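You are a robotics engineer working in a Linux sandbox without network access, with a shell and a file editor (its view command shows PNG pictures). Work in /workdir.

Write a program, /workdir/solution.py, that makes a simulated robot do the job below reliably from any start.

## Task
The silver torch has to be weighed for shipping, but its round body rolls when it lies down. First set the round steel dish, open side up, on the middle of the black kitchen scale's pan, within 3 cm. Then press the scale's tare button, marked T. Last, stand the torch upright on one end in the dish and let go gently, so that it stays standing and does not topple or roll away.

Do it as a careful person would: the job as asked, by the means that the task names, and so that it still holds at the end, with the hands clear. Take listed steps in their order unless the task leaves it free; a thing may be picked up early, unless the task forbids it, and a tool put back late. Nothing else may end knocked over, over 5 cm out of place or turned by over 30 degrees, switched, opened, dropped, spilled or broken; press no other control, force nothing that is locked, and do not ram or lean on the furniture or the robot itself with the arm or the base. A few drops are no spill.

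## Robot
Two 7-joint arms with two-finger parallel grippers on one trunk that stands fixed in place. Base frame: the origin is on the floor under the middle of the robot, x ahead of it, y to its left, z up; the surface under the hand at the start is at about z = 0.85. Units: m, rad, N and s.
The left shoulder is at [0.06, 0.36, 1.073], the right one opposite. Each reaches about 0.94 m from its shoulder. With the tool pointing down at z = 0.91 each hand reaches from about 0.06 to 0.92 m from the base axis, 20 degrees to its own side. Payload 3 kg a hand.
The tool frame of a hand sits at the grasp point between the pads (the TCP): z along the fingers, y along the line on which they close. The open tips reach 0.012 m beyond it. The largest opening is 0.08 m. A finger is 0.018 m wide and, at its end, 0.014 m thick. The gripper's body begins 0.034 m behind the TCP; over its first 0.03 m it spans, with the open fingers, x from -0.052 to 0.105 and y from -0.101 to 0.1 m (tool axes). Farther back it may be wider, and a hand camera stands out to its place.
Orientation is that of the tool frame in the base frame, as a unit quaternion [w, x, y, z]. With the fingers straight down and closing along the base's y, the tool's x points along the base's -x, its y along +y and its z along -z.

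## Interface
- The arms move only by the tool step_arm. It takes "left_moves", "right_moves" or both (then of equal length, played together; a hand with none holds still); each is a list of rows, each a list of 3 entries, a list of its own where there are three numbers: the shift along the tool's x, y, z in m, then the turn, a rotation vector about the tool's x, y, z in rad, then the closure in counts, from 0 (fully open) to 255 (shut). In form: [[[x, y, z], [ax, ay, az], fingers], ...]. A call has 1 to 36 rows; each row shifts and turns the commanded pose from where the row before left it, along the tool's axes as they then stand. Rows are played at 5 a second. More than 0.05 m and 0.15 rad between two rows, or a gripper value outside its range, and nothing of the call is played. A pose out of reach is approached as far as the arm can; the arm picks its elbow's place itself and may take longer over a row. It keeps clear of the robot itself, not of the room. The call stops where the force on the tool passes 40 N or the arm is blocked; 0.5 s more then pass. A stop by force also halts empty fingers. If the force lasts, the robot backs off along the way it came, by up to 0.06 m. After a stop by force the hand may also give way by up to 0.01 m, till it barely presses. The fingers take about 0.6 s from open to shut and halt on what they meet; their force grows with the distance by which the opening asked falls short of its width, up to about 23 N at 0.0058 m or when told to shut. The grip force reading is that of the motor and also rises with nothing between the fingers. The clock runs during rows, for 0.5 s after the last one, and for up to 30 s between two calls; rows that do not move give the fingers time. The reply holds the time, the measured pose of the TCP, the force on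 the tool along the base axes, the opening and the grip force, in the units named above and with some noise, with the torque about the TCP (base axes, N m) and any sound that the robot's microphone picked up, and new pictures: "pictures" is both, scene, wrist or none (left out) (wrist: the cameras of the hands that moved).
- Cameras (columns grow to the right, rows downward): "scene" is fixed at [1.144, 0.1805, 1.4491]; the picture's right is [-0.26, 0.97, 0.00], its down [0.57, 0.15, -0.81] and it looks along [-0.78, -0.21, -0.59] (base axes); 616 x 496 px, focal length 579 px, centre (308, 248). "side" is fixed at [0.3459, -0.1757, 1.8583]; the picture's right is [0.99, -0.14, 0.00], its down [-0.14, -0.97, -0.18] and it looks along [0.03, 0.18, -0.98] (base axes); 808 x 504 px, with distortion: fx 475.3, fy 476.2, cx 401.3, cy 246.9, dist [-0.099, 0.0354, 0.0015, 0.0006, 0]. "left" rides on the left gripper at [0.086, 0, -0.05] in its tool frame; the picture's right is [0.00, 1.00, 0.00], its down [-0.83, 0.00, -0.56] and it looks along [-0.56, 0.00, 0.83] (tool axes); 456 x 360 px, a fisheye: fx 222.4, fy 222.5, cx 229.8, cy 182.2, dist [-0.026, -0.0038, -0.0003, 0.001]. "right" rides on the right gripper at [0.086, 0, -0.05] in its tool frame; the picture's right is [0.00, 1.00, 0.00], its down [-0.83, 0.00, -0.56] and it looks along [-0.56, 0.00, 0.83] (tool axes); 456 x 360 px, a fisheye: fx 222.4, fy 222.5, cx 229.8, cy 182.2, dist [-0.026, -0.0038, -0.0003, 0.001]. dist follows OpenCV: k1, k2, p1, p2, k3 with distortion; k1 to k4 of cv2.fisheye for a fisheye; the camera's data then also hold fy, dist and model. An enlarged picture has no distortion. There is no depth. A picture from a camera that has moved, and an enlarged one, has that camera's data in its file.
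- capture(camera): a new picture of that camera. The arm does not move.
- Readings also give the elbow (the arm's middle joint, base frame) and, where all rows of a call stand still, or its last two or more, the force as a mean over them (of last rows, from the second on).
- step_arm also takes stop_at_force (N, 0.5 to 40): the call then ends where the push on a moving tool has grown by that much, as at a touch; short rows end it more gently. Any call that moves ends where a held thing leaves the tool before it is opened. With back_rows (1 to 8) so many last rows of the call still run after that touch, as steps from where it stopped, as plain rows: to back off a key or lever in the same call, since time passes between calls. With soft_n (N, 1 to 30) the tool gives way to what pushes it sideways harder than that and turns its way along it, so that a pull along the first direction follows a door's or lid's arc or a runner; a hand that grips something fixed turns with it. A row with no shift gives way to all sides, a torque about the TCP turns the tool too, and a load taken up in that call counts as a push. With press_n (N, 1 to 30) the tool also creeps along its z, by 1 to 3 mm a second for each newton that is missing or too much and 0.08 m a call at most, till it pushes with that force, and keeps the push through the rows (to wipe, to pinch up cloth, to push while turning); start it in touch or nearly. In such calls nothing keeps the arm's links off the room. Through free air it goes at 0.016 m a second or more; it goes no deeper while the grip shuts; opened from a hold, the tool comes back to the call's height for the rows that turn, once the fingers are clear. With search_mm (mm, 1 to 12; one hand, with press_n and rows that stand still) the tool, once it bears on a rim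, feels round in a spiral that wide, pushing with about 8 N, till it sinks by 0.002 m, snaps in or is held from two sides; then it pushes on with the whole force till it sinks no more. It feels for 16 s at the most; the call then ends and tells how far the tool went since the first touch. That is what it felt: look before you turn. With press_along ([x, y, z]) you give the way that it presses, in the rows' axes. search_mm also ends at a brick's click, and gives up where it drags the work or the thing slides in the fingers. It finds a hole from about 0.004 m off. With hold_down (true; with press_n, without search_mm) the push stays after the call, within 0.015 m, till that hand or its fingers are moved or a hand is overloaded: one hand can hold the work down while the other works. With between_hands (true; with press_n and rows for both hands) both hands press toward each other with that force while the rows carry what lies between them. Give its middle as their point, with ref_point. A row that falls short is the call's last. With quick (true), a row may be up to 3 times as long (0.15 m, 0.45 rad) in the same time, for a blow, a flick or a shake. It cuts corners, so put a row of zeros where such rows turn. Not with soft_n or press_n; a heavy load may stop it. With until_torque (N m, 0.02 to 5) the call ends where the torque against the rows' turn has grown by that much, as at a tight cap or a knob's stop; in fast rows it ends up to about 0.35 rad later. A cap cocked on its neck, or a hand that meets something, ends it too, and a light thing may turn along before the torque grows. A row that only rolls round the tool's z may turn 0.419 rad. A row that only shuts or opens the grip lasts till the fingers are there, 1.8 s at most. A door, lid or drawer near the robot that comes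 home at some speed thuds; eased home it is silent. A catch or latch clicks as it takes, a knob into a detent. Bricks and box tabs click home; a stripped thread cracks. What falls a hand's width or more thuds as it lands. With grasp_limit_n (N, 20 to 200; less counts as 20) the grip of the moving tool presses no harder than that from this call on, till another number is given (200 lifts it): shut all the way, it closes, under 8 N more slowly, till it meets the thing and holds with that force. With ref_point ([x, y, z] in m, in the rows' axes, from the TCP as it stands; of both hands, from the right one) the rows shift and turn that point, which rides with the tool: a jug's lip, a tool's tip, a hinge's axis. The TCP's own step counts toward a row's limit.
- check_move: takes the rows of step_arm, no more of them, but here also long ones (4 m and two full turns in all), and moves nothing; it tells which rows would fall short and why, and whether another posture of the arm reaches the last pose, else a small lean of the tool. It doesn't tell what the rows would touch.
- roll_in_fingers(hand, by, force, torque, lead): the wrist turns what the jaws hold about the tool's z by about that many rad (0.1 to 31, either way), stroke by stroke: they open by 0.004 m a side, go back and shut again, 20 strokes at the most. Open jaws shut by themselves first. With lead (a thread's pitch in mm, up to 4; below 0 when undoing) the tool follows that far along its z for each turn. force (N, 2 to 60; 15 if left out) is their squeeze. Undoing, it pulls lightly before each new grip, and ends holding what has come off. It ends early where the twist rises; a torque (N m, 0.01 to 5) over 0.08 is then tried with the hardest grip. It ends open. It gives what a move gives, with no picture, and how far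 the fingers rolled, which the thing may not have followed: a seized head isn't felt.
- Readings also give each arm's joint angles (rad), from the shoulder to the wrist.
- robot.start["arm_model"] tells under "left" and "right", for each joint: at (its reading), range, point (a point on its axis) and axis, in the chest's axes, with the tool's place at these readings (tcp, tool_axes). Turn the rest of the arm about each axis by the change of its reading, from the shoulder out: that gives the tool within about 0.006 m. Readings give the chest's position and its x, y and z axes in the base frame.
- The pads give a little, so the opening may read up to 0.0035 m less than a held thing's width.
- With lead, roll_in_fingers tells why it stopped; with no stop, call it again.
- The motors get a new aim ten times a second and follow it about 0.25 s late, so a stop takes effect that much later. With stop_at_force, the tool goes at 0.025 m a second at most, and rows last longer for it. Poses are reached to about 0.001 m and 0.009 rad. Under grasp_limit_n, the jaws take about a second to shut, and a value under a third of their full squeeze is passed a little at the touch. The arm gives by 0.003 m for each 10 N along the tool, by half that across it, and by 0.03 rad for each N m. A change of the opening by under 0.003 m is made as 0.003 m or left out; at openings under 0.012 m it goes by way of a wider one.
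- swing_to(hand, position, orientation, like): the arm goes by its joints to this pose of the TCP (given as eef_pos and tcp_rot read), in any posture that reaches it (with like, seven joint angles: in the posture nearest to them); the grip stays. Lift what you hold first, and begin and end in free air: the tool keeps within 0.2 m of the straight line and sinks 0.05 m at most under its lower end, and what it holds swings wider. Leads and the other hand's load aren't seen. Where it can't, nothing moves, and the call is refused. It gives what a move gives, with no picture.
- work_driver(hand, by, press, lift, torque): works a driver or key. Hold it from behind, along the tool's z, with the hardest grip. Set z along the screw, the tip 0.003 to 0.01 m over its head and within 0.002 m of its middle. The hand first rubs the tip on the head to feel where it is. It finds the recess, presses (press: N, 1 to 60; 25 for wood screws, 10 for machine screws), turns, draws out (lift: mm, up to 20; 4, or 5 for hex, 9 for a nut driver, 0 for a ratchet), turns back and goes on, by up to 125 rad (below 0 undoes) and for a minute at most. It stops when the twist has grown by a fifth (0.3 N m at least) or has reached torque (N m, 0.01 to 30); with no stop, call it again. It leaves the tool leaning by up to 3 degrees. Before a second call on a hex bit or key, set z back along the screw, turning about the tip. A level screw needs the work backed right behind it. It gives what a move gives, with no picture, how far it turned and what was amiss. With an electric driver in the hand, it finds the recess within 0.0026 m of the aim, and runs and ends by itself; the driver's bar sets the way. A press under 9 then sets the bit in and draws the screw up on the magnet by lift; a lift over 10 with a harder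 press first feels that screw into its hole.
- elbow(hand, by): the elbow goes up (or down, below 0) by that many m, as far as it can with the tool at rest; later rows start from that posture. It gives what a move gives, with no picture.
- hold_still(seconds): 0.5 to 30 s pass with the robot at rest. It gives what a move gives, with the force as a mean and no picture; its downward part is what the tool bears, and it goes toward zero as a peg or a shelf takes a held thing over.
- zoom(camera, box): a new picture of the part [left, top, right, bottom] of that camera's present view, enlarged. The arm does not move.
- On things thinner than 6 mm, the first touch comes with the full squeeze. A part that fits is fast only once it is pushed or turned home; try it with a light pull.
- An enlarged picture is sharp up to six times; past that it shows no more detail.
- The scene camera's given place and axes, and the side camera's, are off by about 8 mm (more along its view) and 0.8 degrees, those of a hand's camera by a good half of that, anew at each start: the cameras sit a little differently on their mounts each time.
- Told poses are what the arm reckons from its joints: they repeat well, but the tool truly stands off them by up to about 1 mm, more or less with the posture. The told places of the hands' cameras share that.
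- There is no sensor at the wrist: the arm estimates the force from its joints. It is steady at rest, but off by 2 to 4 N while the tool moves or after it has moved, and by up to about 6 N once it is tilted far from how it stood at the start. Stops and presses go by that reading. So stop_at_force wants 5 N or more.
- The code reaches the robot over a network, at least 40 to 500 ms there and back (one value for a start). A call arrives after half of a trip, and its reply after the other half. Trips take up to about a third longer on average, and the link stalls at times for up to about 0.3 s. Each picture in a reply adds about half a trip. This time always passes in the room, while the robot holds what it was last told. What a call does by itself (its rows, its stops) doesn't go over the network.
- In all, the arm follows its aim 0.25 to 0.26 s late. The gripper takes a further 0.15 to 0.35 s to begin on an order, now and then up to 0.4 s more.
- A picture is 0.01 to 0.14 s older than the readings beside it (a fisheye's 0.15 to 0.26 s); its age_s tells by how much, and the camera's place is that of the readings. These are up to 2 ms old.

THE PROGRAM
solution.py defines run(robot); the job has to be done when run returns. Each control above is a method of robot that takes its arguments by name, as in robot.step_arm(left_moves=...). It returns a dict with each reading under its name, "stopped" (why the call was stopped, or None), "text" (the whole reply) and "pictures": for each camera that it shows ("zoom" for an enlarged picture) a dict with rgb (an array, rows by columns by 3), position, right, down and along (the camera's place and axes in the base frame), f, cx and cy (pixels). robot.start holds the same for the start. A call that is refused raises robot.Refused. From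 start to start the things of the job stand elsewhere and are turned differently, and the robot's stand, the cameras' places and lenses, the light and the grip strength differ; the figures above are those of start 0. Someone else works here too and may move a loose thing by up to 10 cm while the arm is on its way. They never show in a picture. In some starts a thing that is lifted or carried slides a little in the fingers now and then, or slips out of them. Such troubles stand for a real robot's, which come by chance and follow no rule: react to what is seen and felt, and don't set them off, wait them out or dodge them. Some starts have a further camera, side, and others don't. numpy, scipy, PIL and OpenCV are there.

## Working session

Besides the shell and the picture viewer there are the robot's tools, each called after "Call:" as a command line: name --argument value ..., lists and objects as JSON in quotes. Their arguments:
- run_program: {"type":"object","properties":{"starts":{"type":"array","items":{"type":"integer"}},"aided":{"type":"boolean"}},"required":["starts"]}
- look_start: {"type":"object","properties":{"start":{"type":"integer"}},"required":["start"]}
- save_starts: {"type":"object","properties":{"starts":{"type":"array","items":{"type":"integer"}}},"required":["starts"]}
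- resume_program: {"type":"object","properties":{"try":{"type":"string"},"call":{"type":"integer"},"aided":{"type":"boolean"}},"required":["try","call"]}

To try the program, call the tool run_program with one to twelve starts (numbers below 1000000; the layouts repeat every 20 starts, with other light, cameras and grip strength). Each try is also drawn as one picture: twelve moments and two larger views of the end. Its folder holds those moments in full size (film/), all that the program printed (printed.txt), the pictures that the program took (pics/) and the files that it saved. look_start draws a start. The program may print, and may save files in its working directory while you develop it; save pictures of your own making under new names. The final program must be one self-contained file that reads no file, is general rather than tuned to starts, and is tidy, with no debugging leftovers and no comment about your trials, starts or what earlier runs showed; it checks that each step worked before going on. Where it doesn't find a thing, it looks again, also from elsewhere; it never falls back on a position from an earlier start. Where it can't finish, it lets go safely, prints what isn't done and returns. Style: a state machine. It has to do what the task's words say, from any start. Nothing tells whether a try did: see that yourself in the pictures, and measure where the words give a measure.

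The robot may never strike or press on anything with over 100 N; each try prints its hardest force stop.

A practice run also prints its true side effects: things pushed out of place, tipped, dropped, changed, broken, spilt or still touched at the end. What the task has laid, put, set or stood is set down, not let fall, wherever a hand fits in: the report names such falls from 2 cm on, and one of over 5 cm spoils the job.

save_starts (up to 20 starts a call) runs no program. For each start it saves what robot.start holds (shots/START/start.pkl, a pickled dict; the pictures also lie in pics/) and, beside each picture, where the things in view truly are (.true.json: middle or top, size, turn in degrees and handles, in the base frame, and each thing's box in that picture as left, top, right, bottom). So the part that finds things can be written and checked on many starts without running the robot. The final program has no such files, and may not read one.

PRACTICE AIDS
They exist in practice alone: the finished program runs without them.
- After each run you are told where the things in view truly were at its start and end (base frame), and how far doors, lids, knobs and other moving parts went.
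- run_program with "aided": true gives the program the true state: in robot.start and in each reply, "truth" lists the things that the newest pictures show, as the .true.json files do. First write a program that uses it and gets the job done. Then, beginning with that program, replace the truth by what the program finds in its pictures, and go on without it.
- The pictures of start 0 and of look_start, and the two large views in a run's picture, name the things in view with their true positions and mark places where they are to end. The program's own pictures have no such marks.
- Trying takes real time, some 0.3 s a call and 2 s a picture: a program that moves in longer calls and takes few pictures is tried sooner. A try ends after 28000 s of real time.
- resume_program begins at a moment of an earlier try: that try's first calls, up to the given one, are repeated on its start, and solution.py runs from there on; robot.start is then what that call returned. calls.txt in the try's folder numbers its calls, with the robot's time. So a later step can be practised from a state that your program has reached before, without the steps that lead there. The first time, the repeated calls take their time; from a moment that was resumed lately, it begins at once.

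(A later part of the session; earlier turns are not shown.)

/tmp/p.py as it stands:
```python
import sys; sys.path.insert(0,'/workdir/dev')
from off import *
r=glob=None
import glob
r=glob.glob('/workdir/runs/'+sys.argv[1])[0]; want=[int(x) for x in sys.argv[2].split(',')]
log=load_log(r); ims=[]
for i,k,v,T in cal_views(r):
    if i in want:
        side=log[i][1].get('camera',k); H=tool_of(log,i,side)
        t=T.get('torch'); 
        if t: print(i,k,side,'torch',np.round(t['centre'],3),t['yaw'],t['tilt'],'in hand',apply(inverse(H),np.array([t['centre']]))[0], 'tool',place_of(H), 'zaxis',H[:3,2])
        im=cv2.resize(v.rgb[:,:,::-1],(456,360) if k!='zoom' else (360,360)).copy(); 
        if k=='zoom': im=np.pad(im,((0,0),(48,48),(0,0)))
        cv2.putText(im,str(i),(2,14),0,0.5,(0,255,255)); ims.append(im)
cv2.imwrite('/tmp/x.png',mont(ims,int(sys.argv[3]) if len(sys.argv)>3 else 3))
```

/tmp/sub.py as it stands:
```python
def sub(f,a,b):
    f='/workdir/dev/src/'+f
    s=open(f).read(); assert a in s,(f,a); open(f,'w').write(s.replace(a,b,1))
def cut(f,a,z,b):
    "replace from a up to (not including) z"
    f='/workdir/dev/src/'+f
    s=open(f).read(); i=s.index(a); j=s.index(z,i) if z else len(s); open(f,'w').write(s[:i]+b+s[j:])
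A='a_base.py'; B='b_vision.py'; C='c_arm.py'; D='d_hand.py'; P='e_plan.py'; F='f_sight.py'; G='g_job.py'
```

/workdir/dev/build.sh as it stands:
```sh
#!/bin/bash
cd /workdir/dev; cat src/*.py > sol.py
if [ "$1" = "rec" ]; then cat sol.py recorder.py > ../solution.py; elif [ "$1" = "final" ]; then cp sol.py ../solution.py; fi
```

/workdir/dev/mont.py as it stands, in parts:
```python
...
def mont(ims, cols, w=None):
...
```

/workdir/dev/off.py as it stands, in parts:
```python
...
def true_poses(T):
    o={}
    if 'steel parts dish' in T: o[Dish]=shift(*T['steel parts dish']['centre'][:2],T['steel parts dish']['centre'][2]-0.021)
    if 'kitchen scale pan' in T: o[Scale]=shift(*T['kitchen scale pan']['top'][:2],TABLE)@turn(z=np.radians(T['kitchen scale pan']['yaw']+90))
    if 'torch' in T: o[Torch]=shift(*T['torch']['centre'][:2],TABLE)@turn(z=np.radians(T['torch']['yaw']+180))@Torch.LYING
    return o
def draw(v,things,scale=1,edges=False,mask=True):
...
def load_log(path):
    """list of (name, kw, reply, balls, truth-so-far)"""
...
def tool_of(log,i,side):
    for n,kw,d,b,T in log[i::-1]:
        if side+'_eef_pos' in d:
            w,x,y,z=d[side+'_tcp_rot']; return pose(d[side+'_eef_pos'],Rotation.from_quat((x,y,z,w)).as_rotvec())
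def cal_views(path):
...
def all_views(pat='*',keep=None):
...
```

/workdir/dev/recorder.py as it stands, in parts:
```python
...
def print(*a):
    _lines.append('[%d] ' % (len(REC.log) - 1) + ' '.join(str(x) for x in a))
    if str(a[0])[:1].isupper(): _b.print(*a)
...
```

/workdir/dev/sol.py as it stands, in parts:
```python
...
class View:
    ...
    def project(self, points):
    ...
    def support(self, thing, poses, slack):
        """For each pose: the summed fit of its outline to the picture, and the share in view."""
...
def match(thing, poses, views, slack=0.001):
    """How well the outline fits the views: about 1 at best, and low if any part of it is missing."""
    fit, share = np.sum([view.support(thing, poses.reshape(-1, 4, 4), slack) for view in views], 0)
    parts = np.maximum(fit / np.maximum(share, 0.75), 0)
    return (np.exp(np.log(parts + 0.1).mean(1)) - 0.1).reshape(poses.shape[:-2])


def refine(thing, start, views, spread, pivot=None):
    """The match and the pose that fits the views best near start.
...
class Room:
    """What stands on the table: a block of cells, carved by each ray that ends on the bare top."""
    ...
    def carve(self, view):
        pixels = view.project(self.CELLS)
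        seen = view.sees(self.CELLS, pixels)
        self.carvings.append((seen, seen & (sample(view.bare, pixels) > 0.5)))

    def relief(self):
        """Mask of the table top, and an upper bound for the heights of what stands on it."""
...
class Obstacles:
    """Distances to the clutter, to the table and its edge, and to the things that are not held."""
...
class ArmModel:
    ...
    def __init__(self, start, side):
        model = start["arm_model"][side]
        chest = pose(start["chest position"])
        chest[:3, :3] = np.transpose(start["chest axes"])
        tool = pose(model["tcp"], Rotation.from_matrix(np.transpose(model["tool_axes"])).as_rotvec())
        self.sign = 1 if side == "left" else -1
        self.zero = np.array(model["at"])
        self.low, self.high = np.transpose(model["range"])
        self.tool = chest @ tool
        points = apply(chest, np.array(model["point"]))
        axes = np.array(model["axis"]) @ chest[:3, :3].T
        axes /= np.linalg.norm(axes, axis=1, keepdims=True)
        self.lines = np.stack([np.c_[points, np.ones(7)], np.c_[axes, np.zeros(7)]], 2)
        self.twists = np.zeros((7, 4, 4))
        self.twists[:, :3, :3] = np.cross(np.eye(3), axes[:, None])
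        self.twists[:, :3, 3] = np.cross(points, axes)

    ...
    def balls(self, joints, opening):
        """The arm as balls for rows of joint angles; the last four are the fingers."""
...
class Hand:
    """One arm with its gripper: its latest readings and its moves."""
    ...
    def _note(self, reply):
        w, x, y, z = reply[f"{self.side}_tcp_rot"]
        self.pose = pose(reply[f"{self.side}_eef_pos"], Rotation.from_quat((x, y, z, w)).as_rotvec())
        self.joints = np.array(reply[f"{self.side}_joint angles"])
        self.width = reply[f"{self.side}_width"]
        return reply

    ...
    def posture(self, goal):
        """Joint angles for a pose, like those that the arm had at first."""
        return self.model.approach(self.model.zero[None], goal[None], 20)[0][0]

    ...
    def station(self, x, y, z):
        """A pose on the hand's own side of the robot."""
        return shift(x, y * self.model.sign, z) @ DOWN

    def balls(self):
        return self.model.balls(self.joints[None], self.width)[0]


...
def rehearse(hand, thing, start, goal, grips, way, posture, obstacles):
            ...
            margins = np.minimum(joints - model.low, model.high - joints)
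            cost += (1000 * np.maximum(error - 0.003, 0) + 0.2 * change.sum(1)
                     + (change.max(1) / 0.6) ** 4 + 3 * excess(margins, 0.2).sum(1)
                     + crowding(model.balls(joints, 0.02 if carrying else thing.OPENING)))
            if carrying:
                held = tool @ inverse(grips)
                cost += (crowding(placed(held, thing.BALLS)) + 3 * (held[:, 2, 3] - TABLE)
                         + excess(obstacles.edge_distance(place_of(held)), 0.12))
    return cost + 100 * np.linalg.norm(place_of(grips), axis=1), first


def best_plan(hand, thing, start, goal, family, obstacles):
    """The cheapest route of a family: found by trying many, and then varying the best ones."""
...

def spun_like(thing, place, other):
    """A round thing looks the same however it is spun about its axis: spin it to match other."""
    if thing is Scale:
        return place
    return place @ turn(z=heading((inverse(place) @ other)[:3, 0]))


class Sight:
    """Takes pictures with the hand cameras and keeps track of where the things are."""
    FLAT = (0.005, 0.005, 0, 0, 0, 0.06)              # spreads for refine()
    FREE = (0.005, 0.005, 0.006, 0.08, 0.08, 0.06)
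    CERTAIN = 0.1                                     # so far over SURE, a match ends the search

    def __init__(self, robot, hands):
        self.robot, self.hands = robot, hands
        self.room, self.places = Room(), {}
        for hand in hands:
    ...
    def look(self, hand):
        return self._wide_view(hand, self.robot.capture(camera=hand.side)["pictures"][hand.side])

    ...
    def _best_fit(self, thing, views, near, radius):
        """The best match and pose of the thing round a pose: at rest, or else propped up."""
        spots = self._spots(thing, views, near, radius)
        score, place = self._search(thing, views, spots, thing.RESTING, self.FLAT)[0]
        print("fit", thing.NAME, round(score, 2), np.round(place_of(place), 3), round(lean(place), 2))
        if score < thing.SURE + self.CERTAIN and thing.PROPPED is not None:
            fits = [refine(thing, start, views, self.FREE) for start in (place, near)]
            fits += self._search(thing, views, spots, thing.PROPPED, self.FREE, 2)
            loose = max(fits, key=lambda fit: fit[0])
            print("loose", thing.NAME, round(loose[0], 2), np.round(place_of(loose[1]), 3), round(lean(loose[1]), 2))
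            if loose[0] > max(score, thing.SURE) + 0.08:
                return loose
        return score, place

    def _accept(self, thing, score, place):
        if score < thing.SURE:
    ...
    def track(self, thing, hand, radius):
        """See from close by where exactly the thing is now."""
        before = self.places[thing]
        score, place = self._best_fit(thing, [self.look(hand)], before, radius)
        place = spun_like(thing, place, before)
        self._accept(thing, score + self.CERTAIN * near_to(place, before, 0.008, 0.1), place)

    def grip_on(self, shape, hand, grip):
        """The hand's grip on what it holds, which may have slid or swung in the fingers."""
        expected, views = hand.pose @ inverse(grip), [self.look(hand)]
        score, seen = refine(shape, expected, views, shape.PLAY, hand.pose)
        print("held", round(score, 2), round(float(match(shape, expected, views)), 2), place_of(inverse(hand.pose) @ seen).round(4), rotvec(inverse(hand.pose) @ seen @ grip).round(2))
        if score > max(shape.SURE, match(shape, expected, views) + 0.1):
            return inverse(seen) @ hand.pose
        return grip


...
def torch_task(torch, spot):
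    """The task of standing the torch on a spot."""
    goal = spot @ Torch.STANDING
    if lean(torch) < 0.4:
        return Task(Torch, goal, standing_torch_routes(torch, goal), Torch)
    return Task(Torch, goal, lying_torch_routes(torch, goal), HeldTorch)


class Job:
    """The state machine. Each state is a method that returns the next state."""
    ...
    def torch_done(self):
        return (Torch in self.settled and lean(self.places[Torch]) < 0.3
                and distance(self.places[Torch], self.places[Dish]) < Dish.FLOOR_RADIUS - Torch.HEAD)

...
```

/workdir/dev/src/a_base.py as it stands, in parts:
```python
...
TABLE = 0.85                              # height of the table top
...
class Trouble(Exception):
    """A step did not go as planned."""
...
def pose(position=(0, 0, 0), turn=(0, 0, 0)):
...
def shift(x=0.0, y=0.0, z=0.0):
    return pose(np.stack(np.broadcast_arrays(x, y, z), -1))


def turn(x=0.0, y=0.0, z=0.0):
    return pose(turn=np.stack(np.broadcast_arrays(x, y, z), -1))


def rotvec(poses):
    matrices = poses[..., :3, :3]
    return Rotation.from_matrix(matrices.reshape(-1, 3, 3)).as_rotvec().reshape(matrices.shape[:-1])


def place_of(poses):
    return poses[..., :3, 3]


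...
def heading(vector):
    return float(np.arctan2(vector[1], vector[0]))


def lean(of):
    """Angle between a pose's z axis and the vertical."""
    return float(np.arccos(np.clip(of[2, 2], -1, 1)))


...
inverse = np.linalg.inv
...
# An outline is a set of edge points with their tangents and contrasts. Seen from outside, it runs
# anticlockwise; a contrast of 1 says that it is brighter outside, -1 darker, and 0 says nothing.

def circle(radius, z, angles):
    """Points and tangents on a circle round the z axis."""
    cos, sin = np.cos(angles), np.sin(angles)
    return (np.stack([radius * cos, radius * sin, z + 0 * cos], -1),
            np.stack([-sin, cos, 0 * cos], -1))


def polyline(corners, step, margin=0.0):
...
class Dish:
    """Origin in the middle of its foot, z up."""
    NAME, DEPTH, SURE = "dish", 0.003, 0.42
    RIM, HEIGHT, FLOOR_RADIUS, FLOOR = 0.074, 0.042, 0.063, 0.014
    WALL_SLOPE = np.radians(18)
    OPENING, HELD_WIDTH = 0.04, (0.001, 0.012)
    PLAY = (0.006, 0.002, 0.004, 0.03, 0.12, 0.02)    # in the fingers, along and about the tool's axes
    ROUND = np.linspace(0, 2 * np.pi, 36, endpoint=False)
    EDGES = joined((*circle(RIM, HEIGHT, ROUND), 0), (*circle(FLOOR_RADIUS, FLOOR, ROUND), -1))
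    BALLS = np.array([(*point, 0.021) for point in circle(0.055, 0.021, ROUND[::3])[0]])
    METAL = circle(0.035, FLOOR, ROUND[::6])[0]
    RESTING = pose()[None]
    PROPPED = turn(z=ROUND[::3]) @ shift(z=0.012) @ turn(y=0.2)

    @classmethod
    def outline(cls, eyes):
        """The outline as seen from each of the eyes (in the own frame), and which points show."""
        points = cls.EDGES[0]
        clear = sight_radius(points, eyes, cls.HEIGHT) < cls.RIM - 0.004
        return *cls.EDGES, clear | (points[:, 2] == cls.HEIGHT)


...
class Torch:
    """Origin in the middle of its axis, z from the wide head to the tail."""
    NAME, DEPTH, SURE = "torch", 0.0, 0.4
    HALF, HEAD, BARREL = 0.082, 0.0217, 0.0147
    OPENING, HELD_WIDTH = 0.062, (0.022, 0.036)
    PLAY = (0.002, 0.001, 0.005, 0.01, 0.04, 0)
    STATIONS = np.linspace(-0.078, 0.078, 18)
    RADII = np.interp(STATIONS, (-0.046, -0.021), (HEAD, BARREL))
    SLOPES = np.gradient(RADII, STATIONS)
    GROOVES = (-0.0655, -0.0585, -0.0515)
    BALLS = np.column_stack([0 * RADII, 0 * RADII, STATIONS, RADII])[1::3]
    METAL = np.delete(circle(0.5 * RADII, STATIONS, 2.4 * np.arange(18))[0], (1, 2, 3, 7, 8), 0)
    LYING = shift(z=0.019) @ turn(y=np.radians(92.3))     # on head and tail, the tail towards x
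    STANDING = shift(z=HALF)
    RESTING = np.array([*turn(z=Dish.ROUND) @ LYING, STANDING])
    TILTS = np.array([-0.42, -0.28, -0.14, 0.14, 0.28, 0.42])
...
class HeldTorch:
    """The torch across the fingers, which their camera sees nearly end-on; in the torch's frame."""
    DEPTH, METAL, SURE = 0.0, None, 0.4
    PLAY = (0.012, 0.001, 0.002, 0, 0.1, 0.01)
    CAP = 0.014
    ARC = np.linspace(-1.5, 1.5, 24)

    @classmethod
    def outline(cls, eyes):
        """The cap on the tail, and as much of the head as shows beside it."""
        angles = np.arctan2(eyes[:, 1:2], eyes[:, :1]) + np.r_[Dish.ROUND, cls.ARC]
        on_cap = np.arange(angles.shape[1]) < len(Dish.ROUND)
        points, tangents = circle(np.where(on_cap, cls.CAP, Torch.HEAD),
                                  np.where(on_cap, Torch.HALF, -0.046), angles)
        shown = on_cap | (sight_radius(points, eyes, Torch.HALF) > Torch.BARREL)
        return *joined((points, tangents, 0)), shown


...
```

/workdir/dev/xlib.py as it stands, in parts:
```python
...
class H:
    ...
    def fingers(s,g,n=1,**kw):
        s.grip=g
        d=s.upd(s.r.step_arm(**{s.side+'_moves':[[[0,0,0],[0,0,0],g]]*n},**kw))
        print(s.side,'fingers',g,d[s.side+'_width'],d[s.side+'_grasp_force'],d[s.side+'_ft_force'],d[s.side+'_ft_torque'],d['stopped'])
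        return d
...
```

```bash
cd /workdir/dev; cat > /tmp/e1.py <<'EOF'
from sub import *
sub(A,'''    DEPTH, METAL, SURE = 0.0, None, 0.4
    PLAY = (0.012, 0.001, 0.002, 0, 0.1, 0.01)
''','''    NAME, DEPTH, METAL, SURE = "torch", 0.0, None, 0.5
    PLAY = (0.003, 0.001, 0, 0, 0.03, 0.01)
    SLIPS = np.concatenate(turn(y=np.arange(-0.4, 0.8, 0.025)[:, None])
                           @ shift(x=np.arange(-0.03, 0.02, 0.002)))
''')
sub(A,'''    PLAY = (0.006, 0.002, 0.004, 0.03, 0.12, 0.02)    # in the fingers, along and about the tool's axes
''','''    PLAY = (0.006, 0.002, 0.004, 0.03, 0.12, 0.02)
    SLIPS = turn(y=np.arange(-0.6, 0.61, 0.05))
''')
sub(A,'''    PLAY = (0.002, 0.001, 0.005, 0.01, 0.04, 0)
''','''    PLAY = (0.002, 0.001, 0.005, 0.01, 0.04, 0)
    SLIPS = turn(y=np.arange(-0.3, 0.31, 0.05))
''')
sub(A,'''# anticlockwise; a contrast of 1 says that it is brighter outside, -1 darker, and 0 says nothing.
''','''# anticlockwise; a contrast of 1 says that it is brighter outside, -1 darker, and 0 says nothing.
# Besides its outline and its measures, a thing has:
#   SURE              the match from which on it counts as seen
#   DEPTH             how far to either side of an edge the contrast is read
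#   METAL             points that have to look like bright metal
#   BALLS             its bulk, as rows of x, y, z and radius
#   RESTING, PROPPED  its attitudes on a flat top, and on the edge of something
#   SLIPS, PLAY       its large and its small moves between the fingers, in the tool frame
''')
cut(F,'        expected, views = hand.pose',None,'''        views, tools = [self.look(hand)], hand.pose @ shape.SLIPS
        tool = tools[match(shape, tools @ inverse(grip), views, 0.0015).argmax()]
        score, seen = refine(shape, tool @ inverse(grip), views, shape.PLAY, tool)
        unmoved = match(shape, hand.pose @ inverse(grip), views)
        print("held", round(score, 2), round(float(unmoved), 2), place_of(inverse(hand.pose) @ seen).round(4), rotvec(inverse(hand.pose) @ seen @ grip).round(2))
        if max(score, unmoved) < shape.SURE - self.CERTAIN:
            raise Trouble(f"it cannot be seen how the {shape.NAME} lies in the fingers")
        return inverse(seen) @ hand.pose if score > max(shape.SURE, unmoved + 0.1) else grip
''')
sub(P,'cost + 100 * np.linalg','cost + 500 * np.linalg')
EOF
PYTHONPATH=/tmp python /tmp/e1.py; ./build.sh
for s in 54 55 57 59; do echo == $s; sed 's/np.float64//g' ../runs/011_start$s/detail.txt | grep -v -e "fit scale" -e "-- " -e glyphs | cut -c1-150 | awk '/press/{p=1} p||/Setback/' | head -42; done
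```

```text
== 54
[46] press 0.8806 True
[55] fit dish 0.75 [0.777 0.139 0.868] 0.0
[56] fit torch 0.57 [ 0.469 -0.274  0.869] 1.61
[57] plan [(26.4), (115.4)] [ 0.9  0.7  0.   0.8  0.2  1.6 -1.4] [-0.001  0.     0.015] [(0.62, -0.01, 0.99, 21), (0.62, -0.01, 1.08, 21), (0.78, 0.14
[61] fit torch 0.45 [ 0.474 -0.274  0.869] 1.61
[61] loose torch 0.46 [ 0.475 -0.274  0.865] 1.51
[64] fit torch 0.14 [ 0.457 -0.239  0.869] 1.61
[64] loose torch 0.38 [ 0.496 -0.274  0.888] 1.84
[64] Setback in close_in: the torch was not found
[73] fit dish 0.73 [0.777 0.14  0.868] 0.0
[74] fit torch 0.69 [ 0.53  -0.32   0.869] 1.61
[75] plan [(100.4), (48.6)] [-1.1 -0.5  1.1  2.   0.3  1.4  1.8] [-0.001  0.     0.015] [(0.53, 0.14, 0.98, 3), (0.53, 0.14, 1.07, 3), (0.78, 0.14, 1.
[79] fit torch 0.6 [ 0.536 -0.317  0.869] 1.61
[82] fit torch 0.43 [ 0.537 -0.316  0.869] 1.61
[82] loose torch 0.53 [ 0.536 -0.318  0.869] 1.59
[87] held 0.92 0.82 [-0.0154  0.0008  0.001 ] [-0.   -0.03  0.  ]
[89] held 0.82 0.74 [-0.0151  0.0014  0.0028] [-0.   -0.02 -0.01]
[91] held 0.88 0.64 [-0.0152  0.0014  0.0002] [ 0.   -0.04 -0.  ]
[91] touch 0.0041 0.033
[101] fit dish 0.61 [0.778 0.138 0.868] 0.0
[102] fit torch 0.6 [0.776 0.143 0.964] 0.0
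[103] Done: the dish is on the pan, the scale is tared and the torch stands in the dish.
== 55
[13] Setback in survey: the torch was not found
[68] press 0.8816 True
[77] fit dish 0.78 [0.681 0.079 0.868] 0.0
[78] fit torch 0.42 [ 0.418 -0.396  0.869] 1.61
[78] loose torch 0.48 [ 0.417 -0.412  0.845] 1.54
[79] fit torch 0.19 [0.659 0.42  0.869] 1.61
[79] loose torch 0.21 [0.65  0.413 0.879] 1.65
[80] fit torch 0.19 [0.657 0.558 0.869] 1.61
[80] loose torch 0.14 [0.654 0.557 0.879] 1.81
[81] fit torch 0.18 [ 0.899 -0.117  0.932] 0.0
[81] loose torch 0.26 [ 0.89  -0.112  0.916] 1.98
[82] fit torch 0.21 [0.79  0.46  0.869] 1.61
[82] loose torch 0.23 [0.791 0.46  0.868] 1.49
[83] fit torch 0.25 [0.791 0.539 0.869] 1.61
[83] loose torch 0.26 [0.772 0.533 0.889] 1.27
[84] fit torch 0.32 [ 0.834 -0.369  0.869] 1.61
[84] loose torch 0.36 [ 0.826 -0.363  0.879] 1.59
[85] plan [(1539.4), (20.3)] [-0.3 -0.6 -0.   2.5  0.2  1.3 -1.8] [-0.001  0.     0.015] [(0.44, 0.12, 0.92, -38), (0.44, 0.12, 1.01, -38), (0.68, 0.0
[89] fit torch 0.39 [ 0.417 -0.4    0.869] 1.61
[89] loose torch 0.43 [ 0.416 -0.397  0.861] 1.72
[92] fit torch 0.34 [ 0.418 -0.4    0.869] 1.61
[92] loose torch 0.39 [ 0.417 -0.396  0.864] 1.7
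[95] Setback in carry: stopped in row 15 (right hand): the held thing left the tool; the commanded pose is now the measured one
[105] fit dish 0.81 [0.682 0.079 0.868] 0.0
[106] fit torch 0.08 [ 0.494 -0.398  0.869] 1.61
[106] loose torch 0.09 [ 0.353 -0.447  0.879] 1.83
[107] fit torch 0.18 [0.657 0.559 0.869] 1.61
[107] loose torch 0.19 [0.688 0.639 0.878] 1.25
[108] fit torch 0.19 [0.659 0.421 0.869] 1.61
[108] loose torch 0.22 [0.645 0.412 0.881] 1.79
[109] fit torch 0.2 [ 0.895 -0.117  0.932] 0.0
[109] loose torch 0.25 [ 0.899 -0.111  0.912] 1.95
[110] fit torch 0.54 [ 0.428 -0.089  0.869] 1.61
[111] plan [(22.4), (20.3)] [ 0.5 -0.4 -0.   2.3  0.2  1.2 -1.4] [-0.001  0.     0.015] [(0.43, 0.2, 0.93, -38), (0.43, 0.2, 1.02, -38), (0.68, 0.08, 
[115] fit torch 0.33 [ 0.429 -0.09   0.869] 1.61
[115] loose torch 0.42 [ 0.428 -0.088  0.862] 1.72
[118] fit torch 0.38 [ 0.43  -0.09   0.869] 1.61
[118] loose torch 0.5 [ 0.429 -0.088  0.866] 1.69
[122] held 0.77 0.34 [-0.0136  0.0008 -0.0005] [-0.    0.08 -0.  ]
[124] held 0.85 0.81 [-0.0128  0.0016 -0.0001] [ 0.    0.01 -0.  ]
[126] held 0.86 0.85 [-0.0131  0.0009 -0.0004] [ 0.    0.01 -0.  ]
[126] touch 0.0025 0.005
== 57
[45] press 0.8814 True
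[54] fit dish 0.78 [0.622 0.076 0.868] 0.0
[55] fit torch 0.47 [ 0.337 -0.343  0.869] 1.61
[55] loose torch 0.55 [ 0.337 -0.345  0.861] 1.72
[56] plan [(39.0), (45.2)] [ 1.   0.7  0.   0.8  0.3  1.6 -0.9] [-0.001  0.     0.015] [(0.4, -0.02, 0.97, 43), (0.4, -0.02, 1.06, 43), (0.62, 0.08, 1
[60] fit torch 0.49 [ 0.341 -0.34   0.869] 1.61
[60] loose torch 0.58 [ 0.342 -0.337  0.872] 1.53
[63] fit torch 0.4 [ 0.341 -0.34   0.869] 1.61
[63] loose torch 0.46 [ 0.342 -0.338  0.873] 1.52
[64] Setback in take: stopped in row 11 (left hand): the force on the tool changed by as much as was asked; the commanded pose now lies on the row's l
[73] fit dish 0.78 [0.621 0.077 0.868] 0.0
[74] fit torch 0.48 [ 0.337 -0.343  0.869] 1.61
[74] loose torch 0.58 [ 0.336 -0.345  0.862] 1.67
[75] plan [(146.0), (29.8)] [-0.6 -0.7  0.6  2.4  0.2  1.7  1.8] [-0.001  0.     0.015] [(0.39, 0.21, 0.97, -4), (0.39, 0.21, 1.06, -4), (0.62, 0.08, 
[79] fit torch 0.45 [ 0.344 -0.337  0.869] 1.61
[79] loose torch 0.48 [ 0.344 -0.338  0.872] 1.5
[82] fit torch 0.42 [ 0.344 -0.339  0.869] 1.61
[82] loose torch 0.48 [ 0.344 -0.339  0.872] 1.54
[83] Setback in take: stopped in row 10 (right hand): the force on the tool changed by as much as was asked; the commanded pose now lies on the row's 
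[92] fit dish 0.78 [0.621 0.076 0.868] 0.0
[93] fit torch 0.57 [ 0.337 -0.342  0.869] 1.61
[94] plan [(162.1), (48.2)] [ 1.3 -1.  -0.6  2.5 -0.6  1.8 -3.5] [-0.001  0.     0.026] [(0.39, -0.02, 0.97, 6), (0.39, -0.02, 1.06, 6), (0.62, 0.08, 
[98] fit torch 0.56 [ 0.341 -0.339  0.869] 1.61
[101] fit torch 0.53 [ 0.341 -0.34   0.869] 1.61
[105] held 0.93 0.72 [-0.0251  0.0005  0.0018] [-0.    0.   -0.01]
[107] held 0.94 0.93 [-0.0257  0.0008  0.0035] [ 0.    0.01 -0.  ]
[109] held 0.85 0.85 [-0.0258  0.0007  0.0027] [ 0.   -0.01 -0.01]
[109] touch 0.0042 0.002
[119] fit dish 0.63 [0.621 0.077 0.868] 0.0
[120] fit torch 0.18 [0.641 0.09  0.901] 1.61
[120] loose torch 0.35 [0.612 0.121 0.936] 1.11
[121] fit torch 0.35 [0.352 0.391 0.869] 1.61
[121] loose torch 0.35 [0.352 0.391 0.87 ] 1.65
[122] fit torch 0.24 [ 0.691 -0.663  0.869] 1.61
[122] loose torch 0.3 [ 0.675 -0.65   0.909] 1.9
[123] fit torch 0.31 [ 0.722 -0.407  0.869] 1.61
[123] loose torch 0.4 [ 0.709 -0.392  0.881] 1.18
[124] fit torch 0.14 [0.73  0.615 0.869] 1.61
[124] loose torch 0.18 [0.622 0.635 0.904] 1.16
[125] fit torch 0.27 [ 0.648 -0.569  0.869] 1.61
[125] loose torch 0.37 [ 0.599 -0.589  0.919] 0.96
[126] fit torch 0.24 [0.352 0.442 0.869] 1.61
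== 59
[44] press 0.8813 True
[53] fit dish 0.77 [0.68  0.132 0.868] 0.0
[54] fit torch 0.62 [ 0.471 -0.372  0.869] 1.61
[55] plan [(136.1), (89.2)] [ 1.6 -1.  -1.   2.2 -0.9  1.8 -3.6] [-0.001  0.     0.015] [(0.45, 0.02, 0.96, 24), (0.45, 0.02, 1.05, 24), (0.68, 0.13, 
[59] fit torch 0.52 [ 0.471 -0.368  0.869] 1.61
[62] fit torch 0.47 [ 0.471 -0.368  0.869] 1.61
[62] loose torch 0.52 [ 0.471 -0.368  0.87 ] 1.58
[66] held 0.95 0.63 [-0.0141 -0.0026  0.0008] [ 0.   -0.01 -0.01]
[68] held 0.88 0.86 [-0.0148 -0.0035  0.0027] [-0.    0.01  0.  ]
[70] Setback in set_down: nothing was felt where a touch was due
[83] fit dish 0.79 [0.68  0.132 0.868] 0.0
[84] fit torch 0.2 [0.695 0.143 0.901] 1.61
[84] loose torch 0.28 [0.635 0.123 0.945] 1.17
[85] fit torch 0.64 [ 0.463 -0.374  0.869] 1.61
[86] plan [(101.0), (25.2)] [-1.  -0.8  0.9  2.3  0.4  1.4  1.4] [-0.001  0.     0.015] [(0.47, -0.02, 0.93, 95), (0.47, -0.02, 1.02, 95), (0.68, 0.13
[90] fit torch 0.51 [ 0.463 -0.37   0.869] 1.61
[93] fit torch 0.46 [ 0.463 -0.37   0.869] 1.61
[93] loose torch 0.53 [ 0.464 -0.369  0.871] 1.58
[97] held 0.85 0.5 [-0.0147 -0.0025  0.0021] [-0.   -0.01 -0.01]
[99] held 0.75 0.76 [-0.0141 -0.0029  0.0029] [0.   0.01 0.01]
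[101] held 0.85 0.83 [-0.0145 -0.0021  0.0026] [ 0.    0.01 -0.  ]
[101] touch 0.0006 0.004
[111] fit dish 0.64 [0.68  0.132 0.868] 0.0
[112] fit torch 0.65 [0.685 0.133 0.964] 0.0
[113] Done: the dish is on the pan, the scale is tared and the torch stands in the dish.
```

```bash
cd /workdir/dev; cat > /tmp/rd.py <<'EOF'
import sys; sys.path.insert(0,'/workdir/dev')
from off import *
import glob
r=glob.glob('/workdir/runs/'+sys.argv[1])[0]; log=load_log(r)
for i in [int(x) for x in sys.argv[2].split(',')]:
    n,kw,d,b,T=log[i]
    side=kw.get('hand') or ('left' if 'left_moves' in kw else 'right')
    k={a:(len(v) if a.endswith('moves') else np.round(v,2).tolist() if isinstance(v,list) else v) for a,v in kw.items()}
    print(i,n,k,d.get('refused'),(d.get('stopped') or '')[:40],*[(x,d.get(side+'_'+x)) for x in('eef_pos','ft_force','width','joint angles')])
EOF
python /tmp/rd.py 011_start57 62,64,81,83,100,102; python /tmp/rd.py 011_start59 65,67,69,70,71,72,73,74,75;python /tmp/rd.py 011_start53 124,133,134,143,152
cat > /tmp/q.py <<'EOF'
import sys; sys.path.insert(0,'/workdir/dev')
from off import *
want=sys.argv[1].split(','); ims=[]
for n,k,v,tp in all_views('*',lambda n,k,e,tp:n.split('start')[1] in want):
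    p=tp[Torch]; s,q=refine(Torch,p,[v],(0.003,0.003,0,0,0,0.03))
    fit,share=v.support(Torch,q[None],0.001)
    print(n,k,'%.2f'%s,(fit/np.maximum(share,0.75))[0].round(2),share[0].round(1),(place_of(q)-place_of(p)))
    c=v.project(place_of(p)); sc=1 if k=='zoom' else 2
    im=draw(v,[(Torch,q)],sc,edges=len(sys.argv)>2,mask=False); im=np.pad(im,((250,250),(250,250),(0,0))); x,y=(c*sc).astype(int)+250
    im=im[y-200:y+200,x-170:x+170].copy(); cv2.putText(im,n[9:],(2,14),0,0.5,(0,0,255)); ims.append(im)
cv2.imwrite('/tmp/x.png',mont(ims,4))
EOF
python /tmp/q.py 55:78,55:89,55:92,55:115,55:118,57:63,57:82,57:120
```

```text
62 step_arm {'left_moves': 2} None  ('eef_pos', [0.36, -0.3237, 0.917]) ('ft_force', [1.1, 0.3, -1.4]) ('width', 0.062) ('joint angles', [1.093, 0.885, 0.017, 1.105, 0.22, 1.272, -0.927])
64 step_arm {'left_moves': 11, 'stop_at_force': 8} None stopped in row 11 (left hand): the force ('eef_pos', [0.3482, -0.3264, 0.8738]) ('ft_force', [0.1, 1.5, -1.0]) ('width', 0.062) ('joint angles', [1.07, 0.881, 0.059, 1.241, 0.276, 1.089, -0.974])
81 step_arm {'right_moves': 2} None  ('eef_pos', [0.3619, -0.3195, 0.9118]) ('ft_force', [-1.4, -0.2, 0.3]) ('width', 0.0617) ('joint angles', [-0.606, -0.414, 0.826, 2.806, 0.312, 0.941, 1.854])
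83 step_arm {'right_moves': 10, 'stop_at_force': 8} None stopped in row 10 (right hand): the forc ('eef_pos', [0.3505, -0.3246, 0.8732]) ('ft_force', [-1.7, 0.2, 2.4]) ('width', 0.0617) ('joint angles', [-0.649, -0.305, 0.876, 2.864, 0.276, 0.782, 1.892])
100 step_arm {'right_moves': 2} None  ('eef_pos', [0.3549, -0.3069, 0.9131]) ('ft_force', [-1.5, -1.0, 0.1]) ('width', 0.0617) ('joint angles', [1.306, -0.932, -1.203, 2.862, -1.075, 1.227, -3.311])
102 step_arm {'right_moves': 10, 'stop_at_force': 8} None  ('eef_pos', [0.3505, -0.3153, 0.8682]) ('ft_force', [-2.0, -0.6, -0.5]) ('width', 0.0617) ('joint angles', [1.314, -0.726, -1.325, 2.896, -1.127, 0.99, -3.318])
65 step_arm {'right_moves': 32} None  ('eef_pos', [0.4454, 0.0191, 1.0658]) ('ft_force', [-1.9, -0.6, -2.8]) ('width', 0.0292) ('joint angles', [2.183, -0.719, -1.304, 2.648, -2.587, 1.161, -0.955])
67 step_arm {'right_moves': 14} None  ('eef_pos', [0.6836, 0.1278, 1.0279]) ('ft_force', [0.0, -1.6, -1.5]) ('width', 0.0292) ('joint angles', [2.857, -1.112, -1.887, 1.752, -2.836, 0.904, -1.204])
69 step_arm {'right_moves': 36, 'stop_at_force': 5} None  ('eef_pos', [0.6819, 0.1274, 1.0125]) ('ft_force', [-1.1, -2.0, -1.0]) ('width', 0.0292) ('joint angles', [2.859, -1.138, -1.895, 1.759, -2.855, 0.918, -1.204])
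70 step_arm {'right_moves': 7, 'stop_at_force': 5} None  ('eef_pos', [0.6815, 0.1261, 1.0051]) ('ft_force', [-0.7, -1.3, 0.0]) ('width', 0.0292) ('joint angles', [2.859, -1.145, -1.901, 1.761, -2.859, 0.916, -1.197])
71 step_arm {'right_moves': 36} None  ('eef_pos', [0.448, 0.0208, 1.0361]) ('ft_force', [-1.3, 0.3, -1.2]) ('width', 0.0292) ('joint angles', [2.274, -0.974, -1.353, 2.512, -2.016, 1.072, -1.499])
72 step_arm {'right_moves': 28} None  ('eef_pos', [0.469, -0.3557, 0.8988]) ('ft_force', [0.0, -0.6, -0.2]) ('width', 0.0292) ('joint angles', [1.613, -1.384, -1.473, 2.519, -1.435, 1.663, -3.485])
73 step_arm {'right_moves': 24, 'stop_at_force': 5} None stopped in row 22 (right hand): the forc ('eef_pos', [0.469, -0.3556, 0.8705]) ('ft_force', [-0.5, 1.8, 0.4]) ('width', 0.0292) ('joint angles', [1.621, -1.393, -1.548, 2.524, -1.499, 1.628, -3.475])
74 step_arm {'right_moves': 1} None  ('eef_pos', [0.4691, -0.3556, 0.8705]) ('ft_force', [-0.6, 1.7, 1.8]) ('width', 0.0624) ('joint angles', [1.621, -1.393, -1.548, 2.522, -1.499, 1.628, -3.475])
75 step_arm {'right_moves': 4} None  ('eef_pos', [0.4749, -0.3349, 0.9786]) ('ft_force', [-2.3, -0.2, -0.3]) ('width', 0.0624) ('joint angles', [1.674, -1.34, -1.285, 2.442, -1.255, 1.761, -3.471])
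124 step_arm {'right_moves': 2} None  ('eef_pos', [0.6277, 0.0913, 1.1359]) ('ft_force', [0.9, -1.2, 0.6]) ('width', 0.08) ('joint angles', [0.656, 0.918, 0.108, 0.468, -0.138, 1.881, 0.456])
133 swing_to {'hand': 'left', 'position': [0.35, 0.5, 1.2], 'orientation': [0.0, 0.0, 1.0, 0.0], 'like': [-0.14, -0.78, -0.22, 2.41, -0.15, 1.49, -0.28]} None  ('eef_pos', [0.3499, 0.5001, 1.2003]) ('ft_force', [0.8, -0.2, 0.9]) ('width', 0.08) ('joint angles', [-0.14, -0.775, -0.215, 2.412, -0.154, 1.496, -0.286])
134 swing_to {'hand': 'right', 'position': [0.61, 0.09, 1.15], 'orientation': [0.03, 0.13, -0.98, 0.12], 'like': [0.61, 0.82, 0.35, 0.64, -0.41, 1.9, 0.52]} it found no way there; nothing moved  ('eef_pos', None) ('ft_force', None) ('width', None) ('joint angles', None)
143 swing_to {'hand': 'right', 'position': [0.62, 0.09, 1.15], 'orientation': [0.03, 0.13, -0.99, 0.1], 'like': [0.68, 0.8, 0.1, 0.65, -0.2, 1.84, 0.45]} it found no way there; nothing moved  ('eef_pos', None) ('ft_force', None) ('width', None) ('joint angles', None)
152 swing_to {'hand': 'right', 'position': [0.63, 0.05, 1.15], 'orientation': [0.05, 0.1, -0.99, -0.07], 'like': [0.42, 0.54, 0.24, 1.11, 0.04, 1.51, 0.43]} None  ('eef_pos', [0.6315, 0.0538, 1.1497]) ('ft_force', [1.1, -1.4, 0.6]) ('width', 0.08) ('joint angles', [0.433, 0.546, 0.225, 1.107, 0.045, 1.517, 0.426])
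011_start55:78 zoom 0.43 [0.36 0.68 0.28 0.45 0.17 0.5  0.84] [1. 1. 1. 1. 1. 1. 1.] [0.    0.003 0.   ]
011_start55:89 right 0.39 [0.63 0.34 0.59 0.26 0.1  0.47 0.7 ] [1. 1. 1. 1. 1. 1. 1.] [-0.    -0.001  0.   ]
011_start55:115 right 0.33 [0.48 0.29 0.35 0.31 0.13 0.45 0.43] [1. 1. 1. 1. 1. 1. 1.] [-0.002 -0.001  0.   ]
011_start57:120 zoom 0.03 [0.06 0.01 0.05 0.01 0.04 0.09 0.  ] [1.  0.4 1.  0.3 1.  1.  0. ] [ 0.001 -0.001  0.   ]
```

View /tmp/x.png

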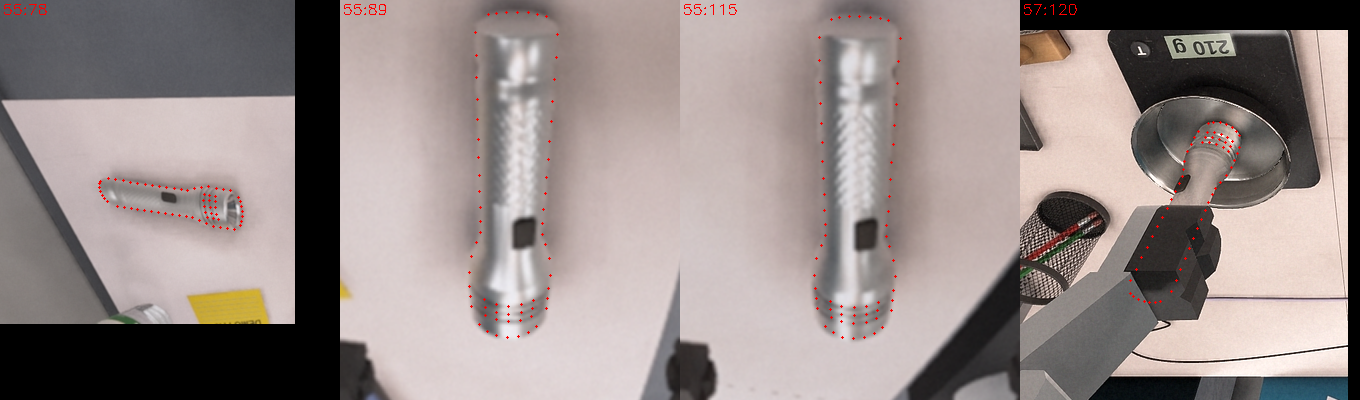

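```bash
cd /workdir/dev; cat > /tmp/t.py <<'EOF'
import sys; sys.path.insert(0,'/workdir/dev')
from off import *
log=load_log('/workdir/runs/011_start57')
for i in (64,83,102):
    n,kw,d,b,T=log[i]; side='left' if 'left_moves' in kw else 'right'
    H=tool_of(log,i-1,side)
    for r in kw[side+'_moves']: H=H@pose(r[0],r[1])
    print(i,'goal',place_of(H),H[:3,2],H[:3,1],'t',d['time_s']-log[i-1][2]['time_s']); print(d['text'][:300].replace('\n',' | ')); print(d[side+'_ft_torque'],T['torch']['centre'],T['torch']['yaw'])
log=load_log('/workdir/runs/011_start59')
for i in (69,70):
    n,kw,d,b,T=log[i]; print(d['text'][:700].replace('\n',' | '), d['time_s'])
m=log[0][2]['arm_model']['right']; print(m['range'])
EOF
python /tmp/t.py; python /tmp/p.py 011_start57 63,82,101 3
```

```text
63 left left torch [ 0.341 -0.342  0.872] -113.0 0 in hand [-0.02   0.     0.048] tool [ 0.36  -0.324  0.917] zaxis [-0.248 -0.002 -0.969]
82 right right torch [ 0.341 -0.342  0.872] -113.0 0 in hand [-0.021 -0.002  0.046] tool [ 0.362 -0.32   0.912] zaxis [-0.269 -0.087 -0.959]
101 right right torch [ 0.341 -0.342  0.872] -113.0 0 in hand [-0.03  -0.     0.047] tool [ 0.355 -0.307  0.913] zaxis [-0.062 -0.164 -0.984]Traceback (most recent call last):
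  File "/tmp/t.py", line 8, in <module>
    print(i,'goal',place_of(H),H[:3,2],H[:3,1],'t',d['time_s']-log[i-1][2]['time_s']); print(d['text'][:300].replace('\n',' | ')); print(d[side+'_ft_torque'],T['torch']['centre'],T['torch']['yaw'])
                                                               ~~~~~~~~~~~^^^^^^^^^^
KeyError: 'time_s'
```

View /tmp/x.png

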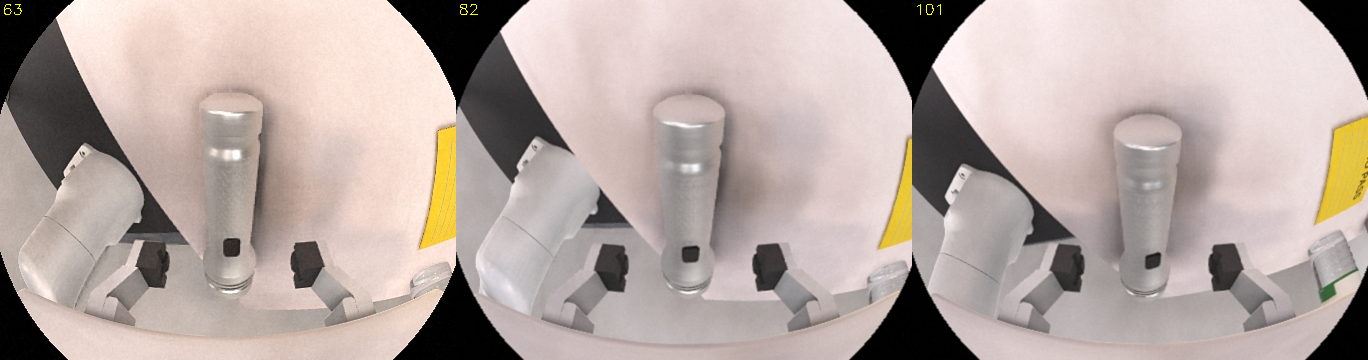

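```bash
cd /workdir/dev; cat > /tmp/e1.py <<'EOF'
from sub import *
cut(F,'def spun_like','class Sight','''def spun_like(thing, place, other):
    """A round thing looks the same however it is spun about its axis: spin it to match other."""
    if thing is Scale:
        return place
    if thing is Torch and lean(place) > Torch.UPRIGHT:
        other = Torch.LYING
    return place @ turn(z=heading((inverse(place) @ other)[:3, 0]))


def is_propped(thing, place):
    """Whether a pose is both tilted and raised, as when the thing lies on something's edge."""
    rest = min(thing.RESTING, key=lambda rest: abs(lean(rest) - lean(place)))
    return abs(lean(rest) - lean(place)) > 0.06 and place[2, 3] > TABLE + rest[2, 3] + 0.006


''')
cut(F,'            loose = max(fits','        return score, place','''            fits = [fit for fit in fits if is_propped(thing, fit[1])]
            for f in fits: print("loose", thing.NAME, round(f[0], 2), np.round(place_of(f[1]), 3), round(lean(f[1]), 2))
            better = [fit for fit in fits if fit[0] > max(score, thing.SURE) + 0.07]
            score, place = max([(score, place), *better], key=lambda fit: fit[0])
''')
sub(F,'''        return score, place

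    def _accept''','''        return score, spun_like(thing, place, near)

    def _accept''')
sub(F,'''        place = spun_like(thing, place, before)
''','')
sub(A,'''    STATIONS = np.linspace(-0.078''','''    UPRIGHT = 0.4                         # it cannot stand with more lean than this
    STATIONS = np.linspace(-0.078''')
sub(G,'if lean(torch) < 0.4:','if lean(torch) < Torch.UPRIGHT:')
sub(G,'lean(self.places[Torch]) < 0.3','lean(self.places[Torch]) < Torch.UPRIGHT')
EOF
PYTHONPATH=/tmp python /tmp/e1.py; ./build.sh
cat > /tmp/rp.py <<'EOF'
"rebuild room and places from a log up to a call, with true places"
import sys; sys.path.insert(0,'/workdir/dev')
from off import *
import glob
def rebuild(name,upto):
    r=glob.glob('/workdir/runs/'+name)[0]; log=load_log(r); room=Room()
    for i,k,v,T in cal_views(r):
        if i<=upto and k!='zoom': room.carve(v)
    class R: start=log[0][2]
    hands=[Hand(R,s) for s in('left','right')]
    for n,kw,d,b,T in log[:upto+1]:
        for h in hands:
            if h.side+'_eef_pos' in d: h._note(d)
    return room,hands,true_poses(log[upto][4]),log
def plans(room,hands,places,task):
    thing,goal,family,_=task; out=[]
    for hand, other in (hands, hands[::-1]):
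        parked = other.model.balls(other.posture(other.station(*Job.PARKING))[None], 0.08)[0]
        ob = Obstacles(room, places, thing, parked[[1, 3, 5, 9, 10, 22, 27]])
        out.append(best_plan(hand, thing, places[thing], goal, family, ob))
    return out
if __name__=='__main__':
    ims=[]
    for name,up in [x.split(':') for x in sys.argv[1:]]:
        room,hands,P,log=rebuild(name,int(up)); t=time.time()
        task=torch_task(P[Torch],pose(place_of(P[Dish]))@shift(z=Dish.FLOOR))
        for p in plans(room,hands,P,task): print(name,up,round(p.cost,1),p.joints.round(1),[(*place_of(w).round(2).tolist(), round(np.degrees(heading(w[:3, 0] + w[:3, 2])))) for w in p.way[-3:]])
        print(time.time()-t, hands[1].model.low,hands[1].model.high)
        top,h=room.relief(); im=cv2.applyColorMap(np.uint8(np.clip(h*1600,0,255)),cv2.COLORMAP_JET); im[~top]=0
        ims.append(cv2.resize(im[::-1,::-1],None,fx=4,fy=4,interpolation=0))
    cv2.imwrite('/tmp/x.png',mont(ims,2))
EOF
python /tmp/rp.py 011_start59:55 011_start59:86 010_start50:57 009_start46:55
```

```text
011_start59 55 137.5 [ 1.1  1.  -0.3  0.4  0.4  1.6 -0.9] [(0.52, 0.06, 0.99, 44), (0.52, 0.06, 1.08, 44), (0.68, 0.13, 1.01, 44)]
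011_start59 55 110.3 [-1.1 -0.8  0.9  2.3  0.4  1.4  1.4] [(0.43, 0.08, 0.96, 18), (0.43, 0.08, 1.05, 18), (0.68, 0.13, 1.01, 18)]
2.437215566635132 [-2.862 -1.728 -2.862  0.105 -2.862 -0.576 -3.648] [2.862 1.728 2.862 3.037 2.862 3.124 2.077]
011_start59 86 95.0 [ 1.   1.   0.1  0.4  0.   1.6 -0.8] [(0.48, 0.17, 0.98, 62), (0.48, 0.17, 1.07, 62), (0.68, 0.13, 1.01, 62)]
011_start59 86 32.6 [-1.1 -0.8  0.9  2.3  0.4  1.4  1.4] [(0.47, -0.02, 0.93, 95), (0.47, -0.02, 1.02, 95), (0.68, 0.13, 1.01, 95)]
2.3599207401275635 [-2.862 -1.728 -2.862  0.105 -2.862 -0.576 -3.648] [2.862 1.728 2.862 3.037 2.862 3.124 2.077]
010_start50 57 135.3 [ 0.1  0.6  1.1  1.3 -0.4  1.6 -2.2] [(0.52, 0.27, 0.94, -50), (0.52, 0.27, 1.03, -50), (0.68, 0.13, 1.01, -50)]
010_start50 57 73.6 [ 1.2 -0.4 -0.7  2.2 -0.1  1.4 -2.3] [(0.43, 0.0, 0.99, 16), (0.43, 0.0, 1.08, 16), (0.68, 0.13, 1.01, 16)]
2.777754545211792 [-2.862 -1.728 -2.862  0.105 -2.862 -0.576 -3.648] [2.862 1.728 2.862 3.037 2.862 3.124 2.077]
009_start46 55 879.1 [ 0.9  0.7  0.1  0.9 -0.   1.7 -2.9] [(0.49, 0.02, 0.95, 21), (0.49, 0.02, 1.04, 21), (0.72, 0.13, 1.01, 21)]
009_start46 55 107.9 [-0.4 -0.3  0.4  2.1  0.2  1.4 -2.5] [(0.49, 0.26, 0.98, -2), (0.49, 0.26, 1.07, -2), (0.72, 0.13, 1.01, -2)]
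2.8045308589935303 [-2.862 -1.728 -2.862  0.105 -2.862 -0.576 -3.648] [2.862 1.728 2.862 3.037 2.862 3.124 2.077]
```

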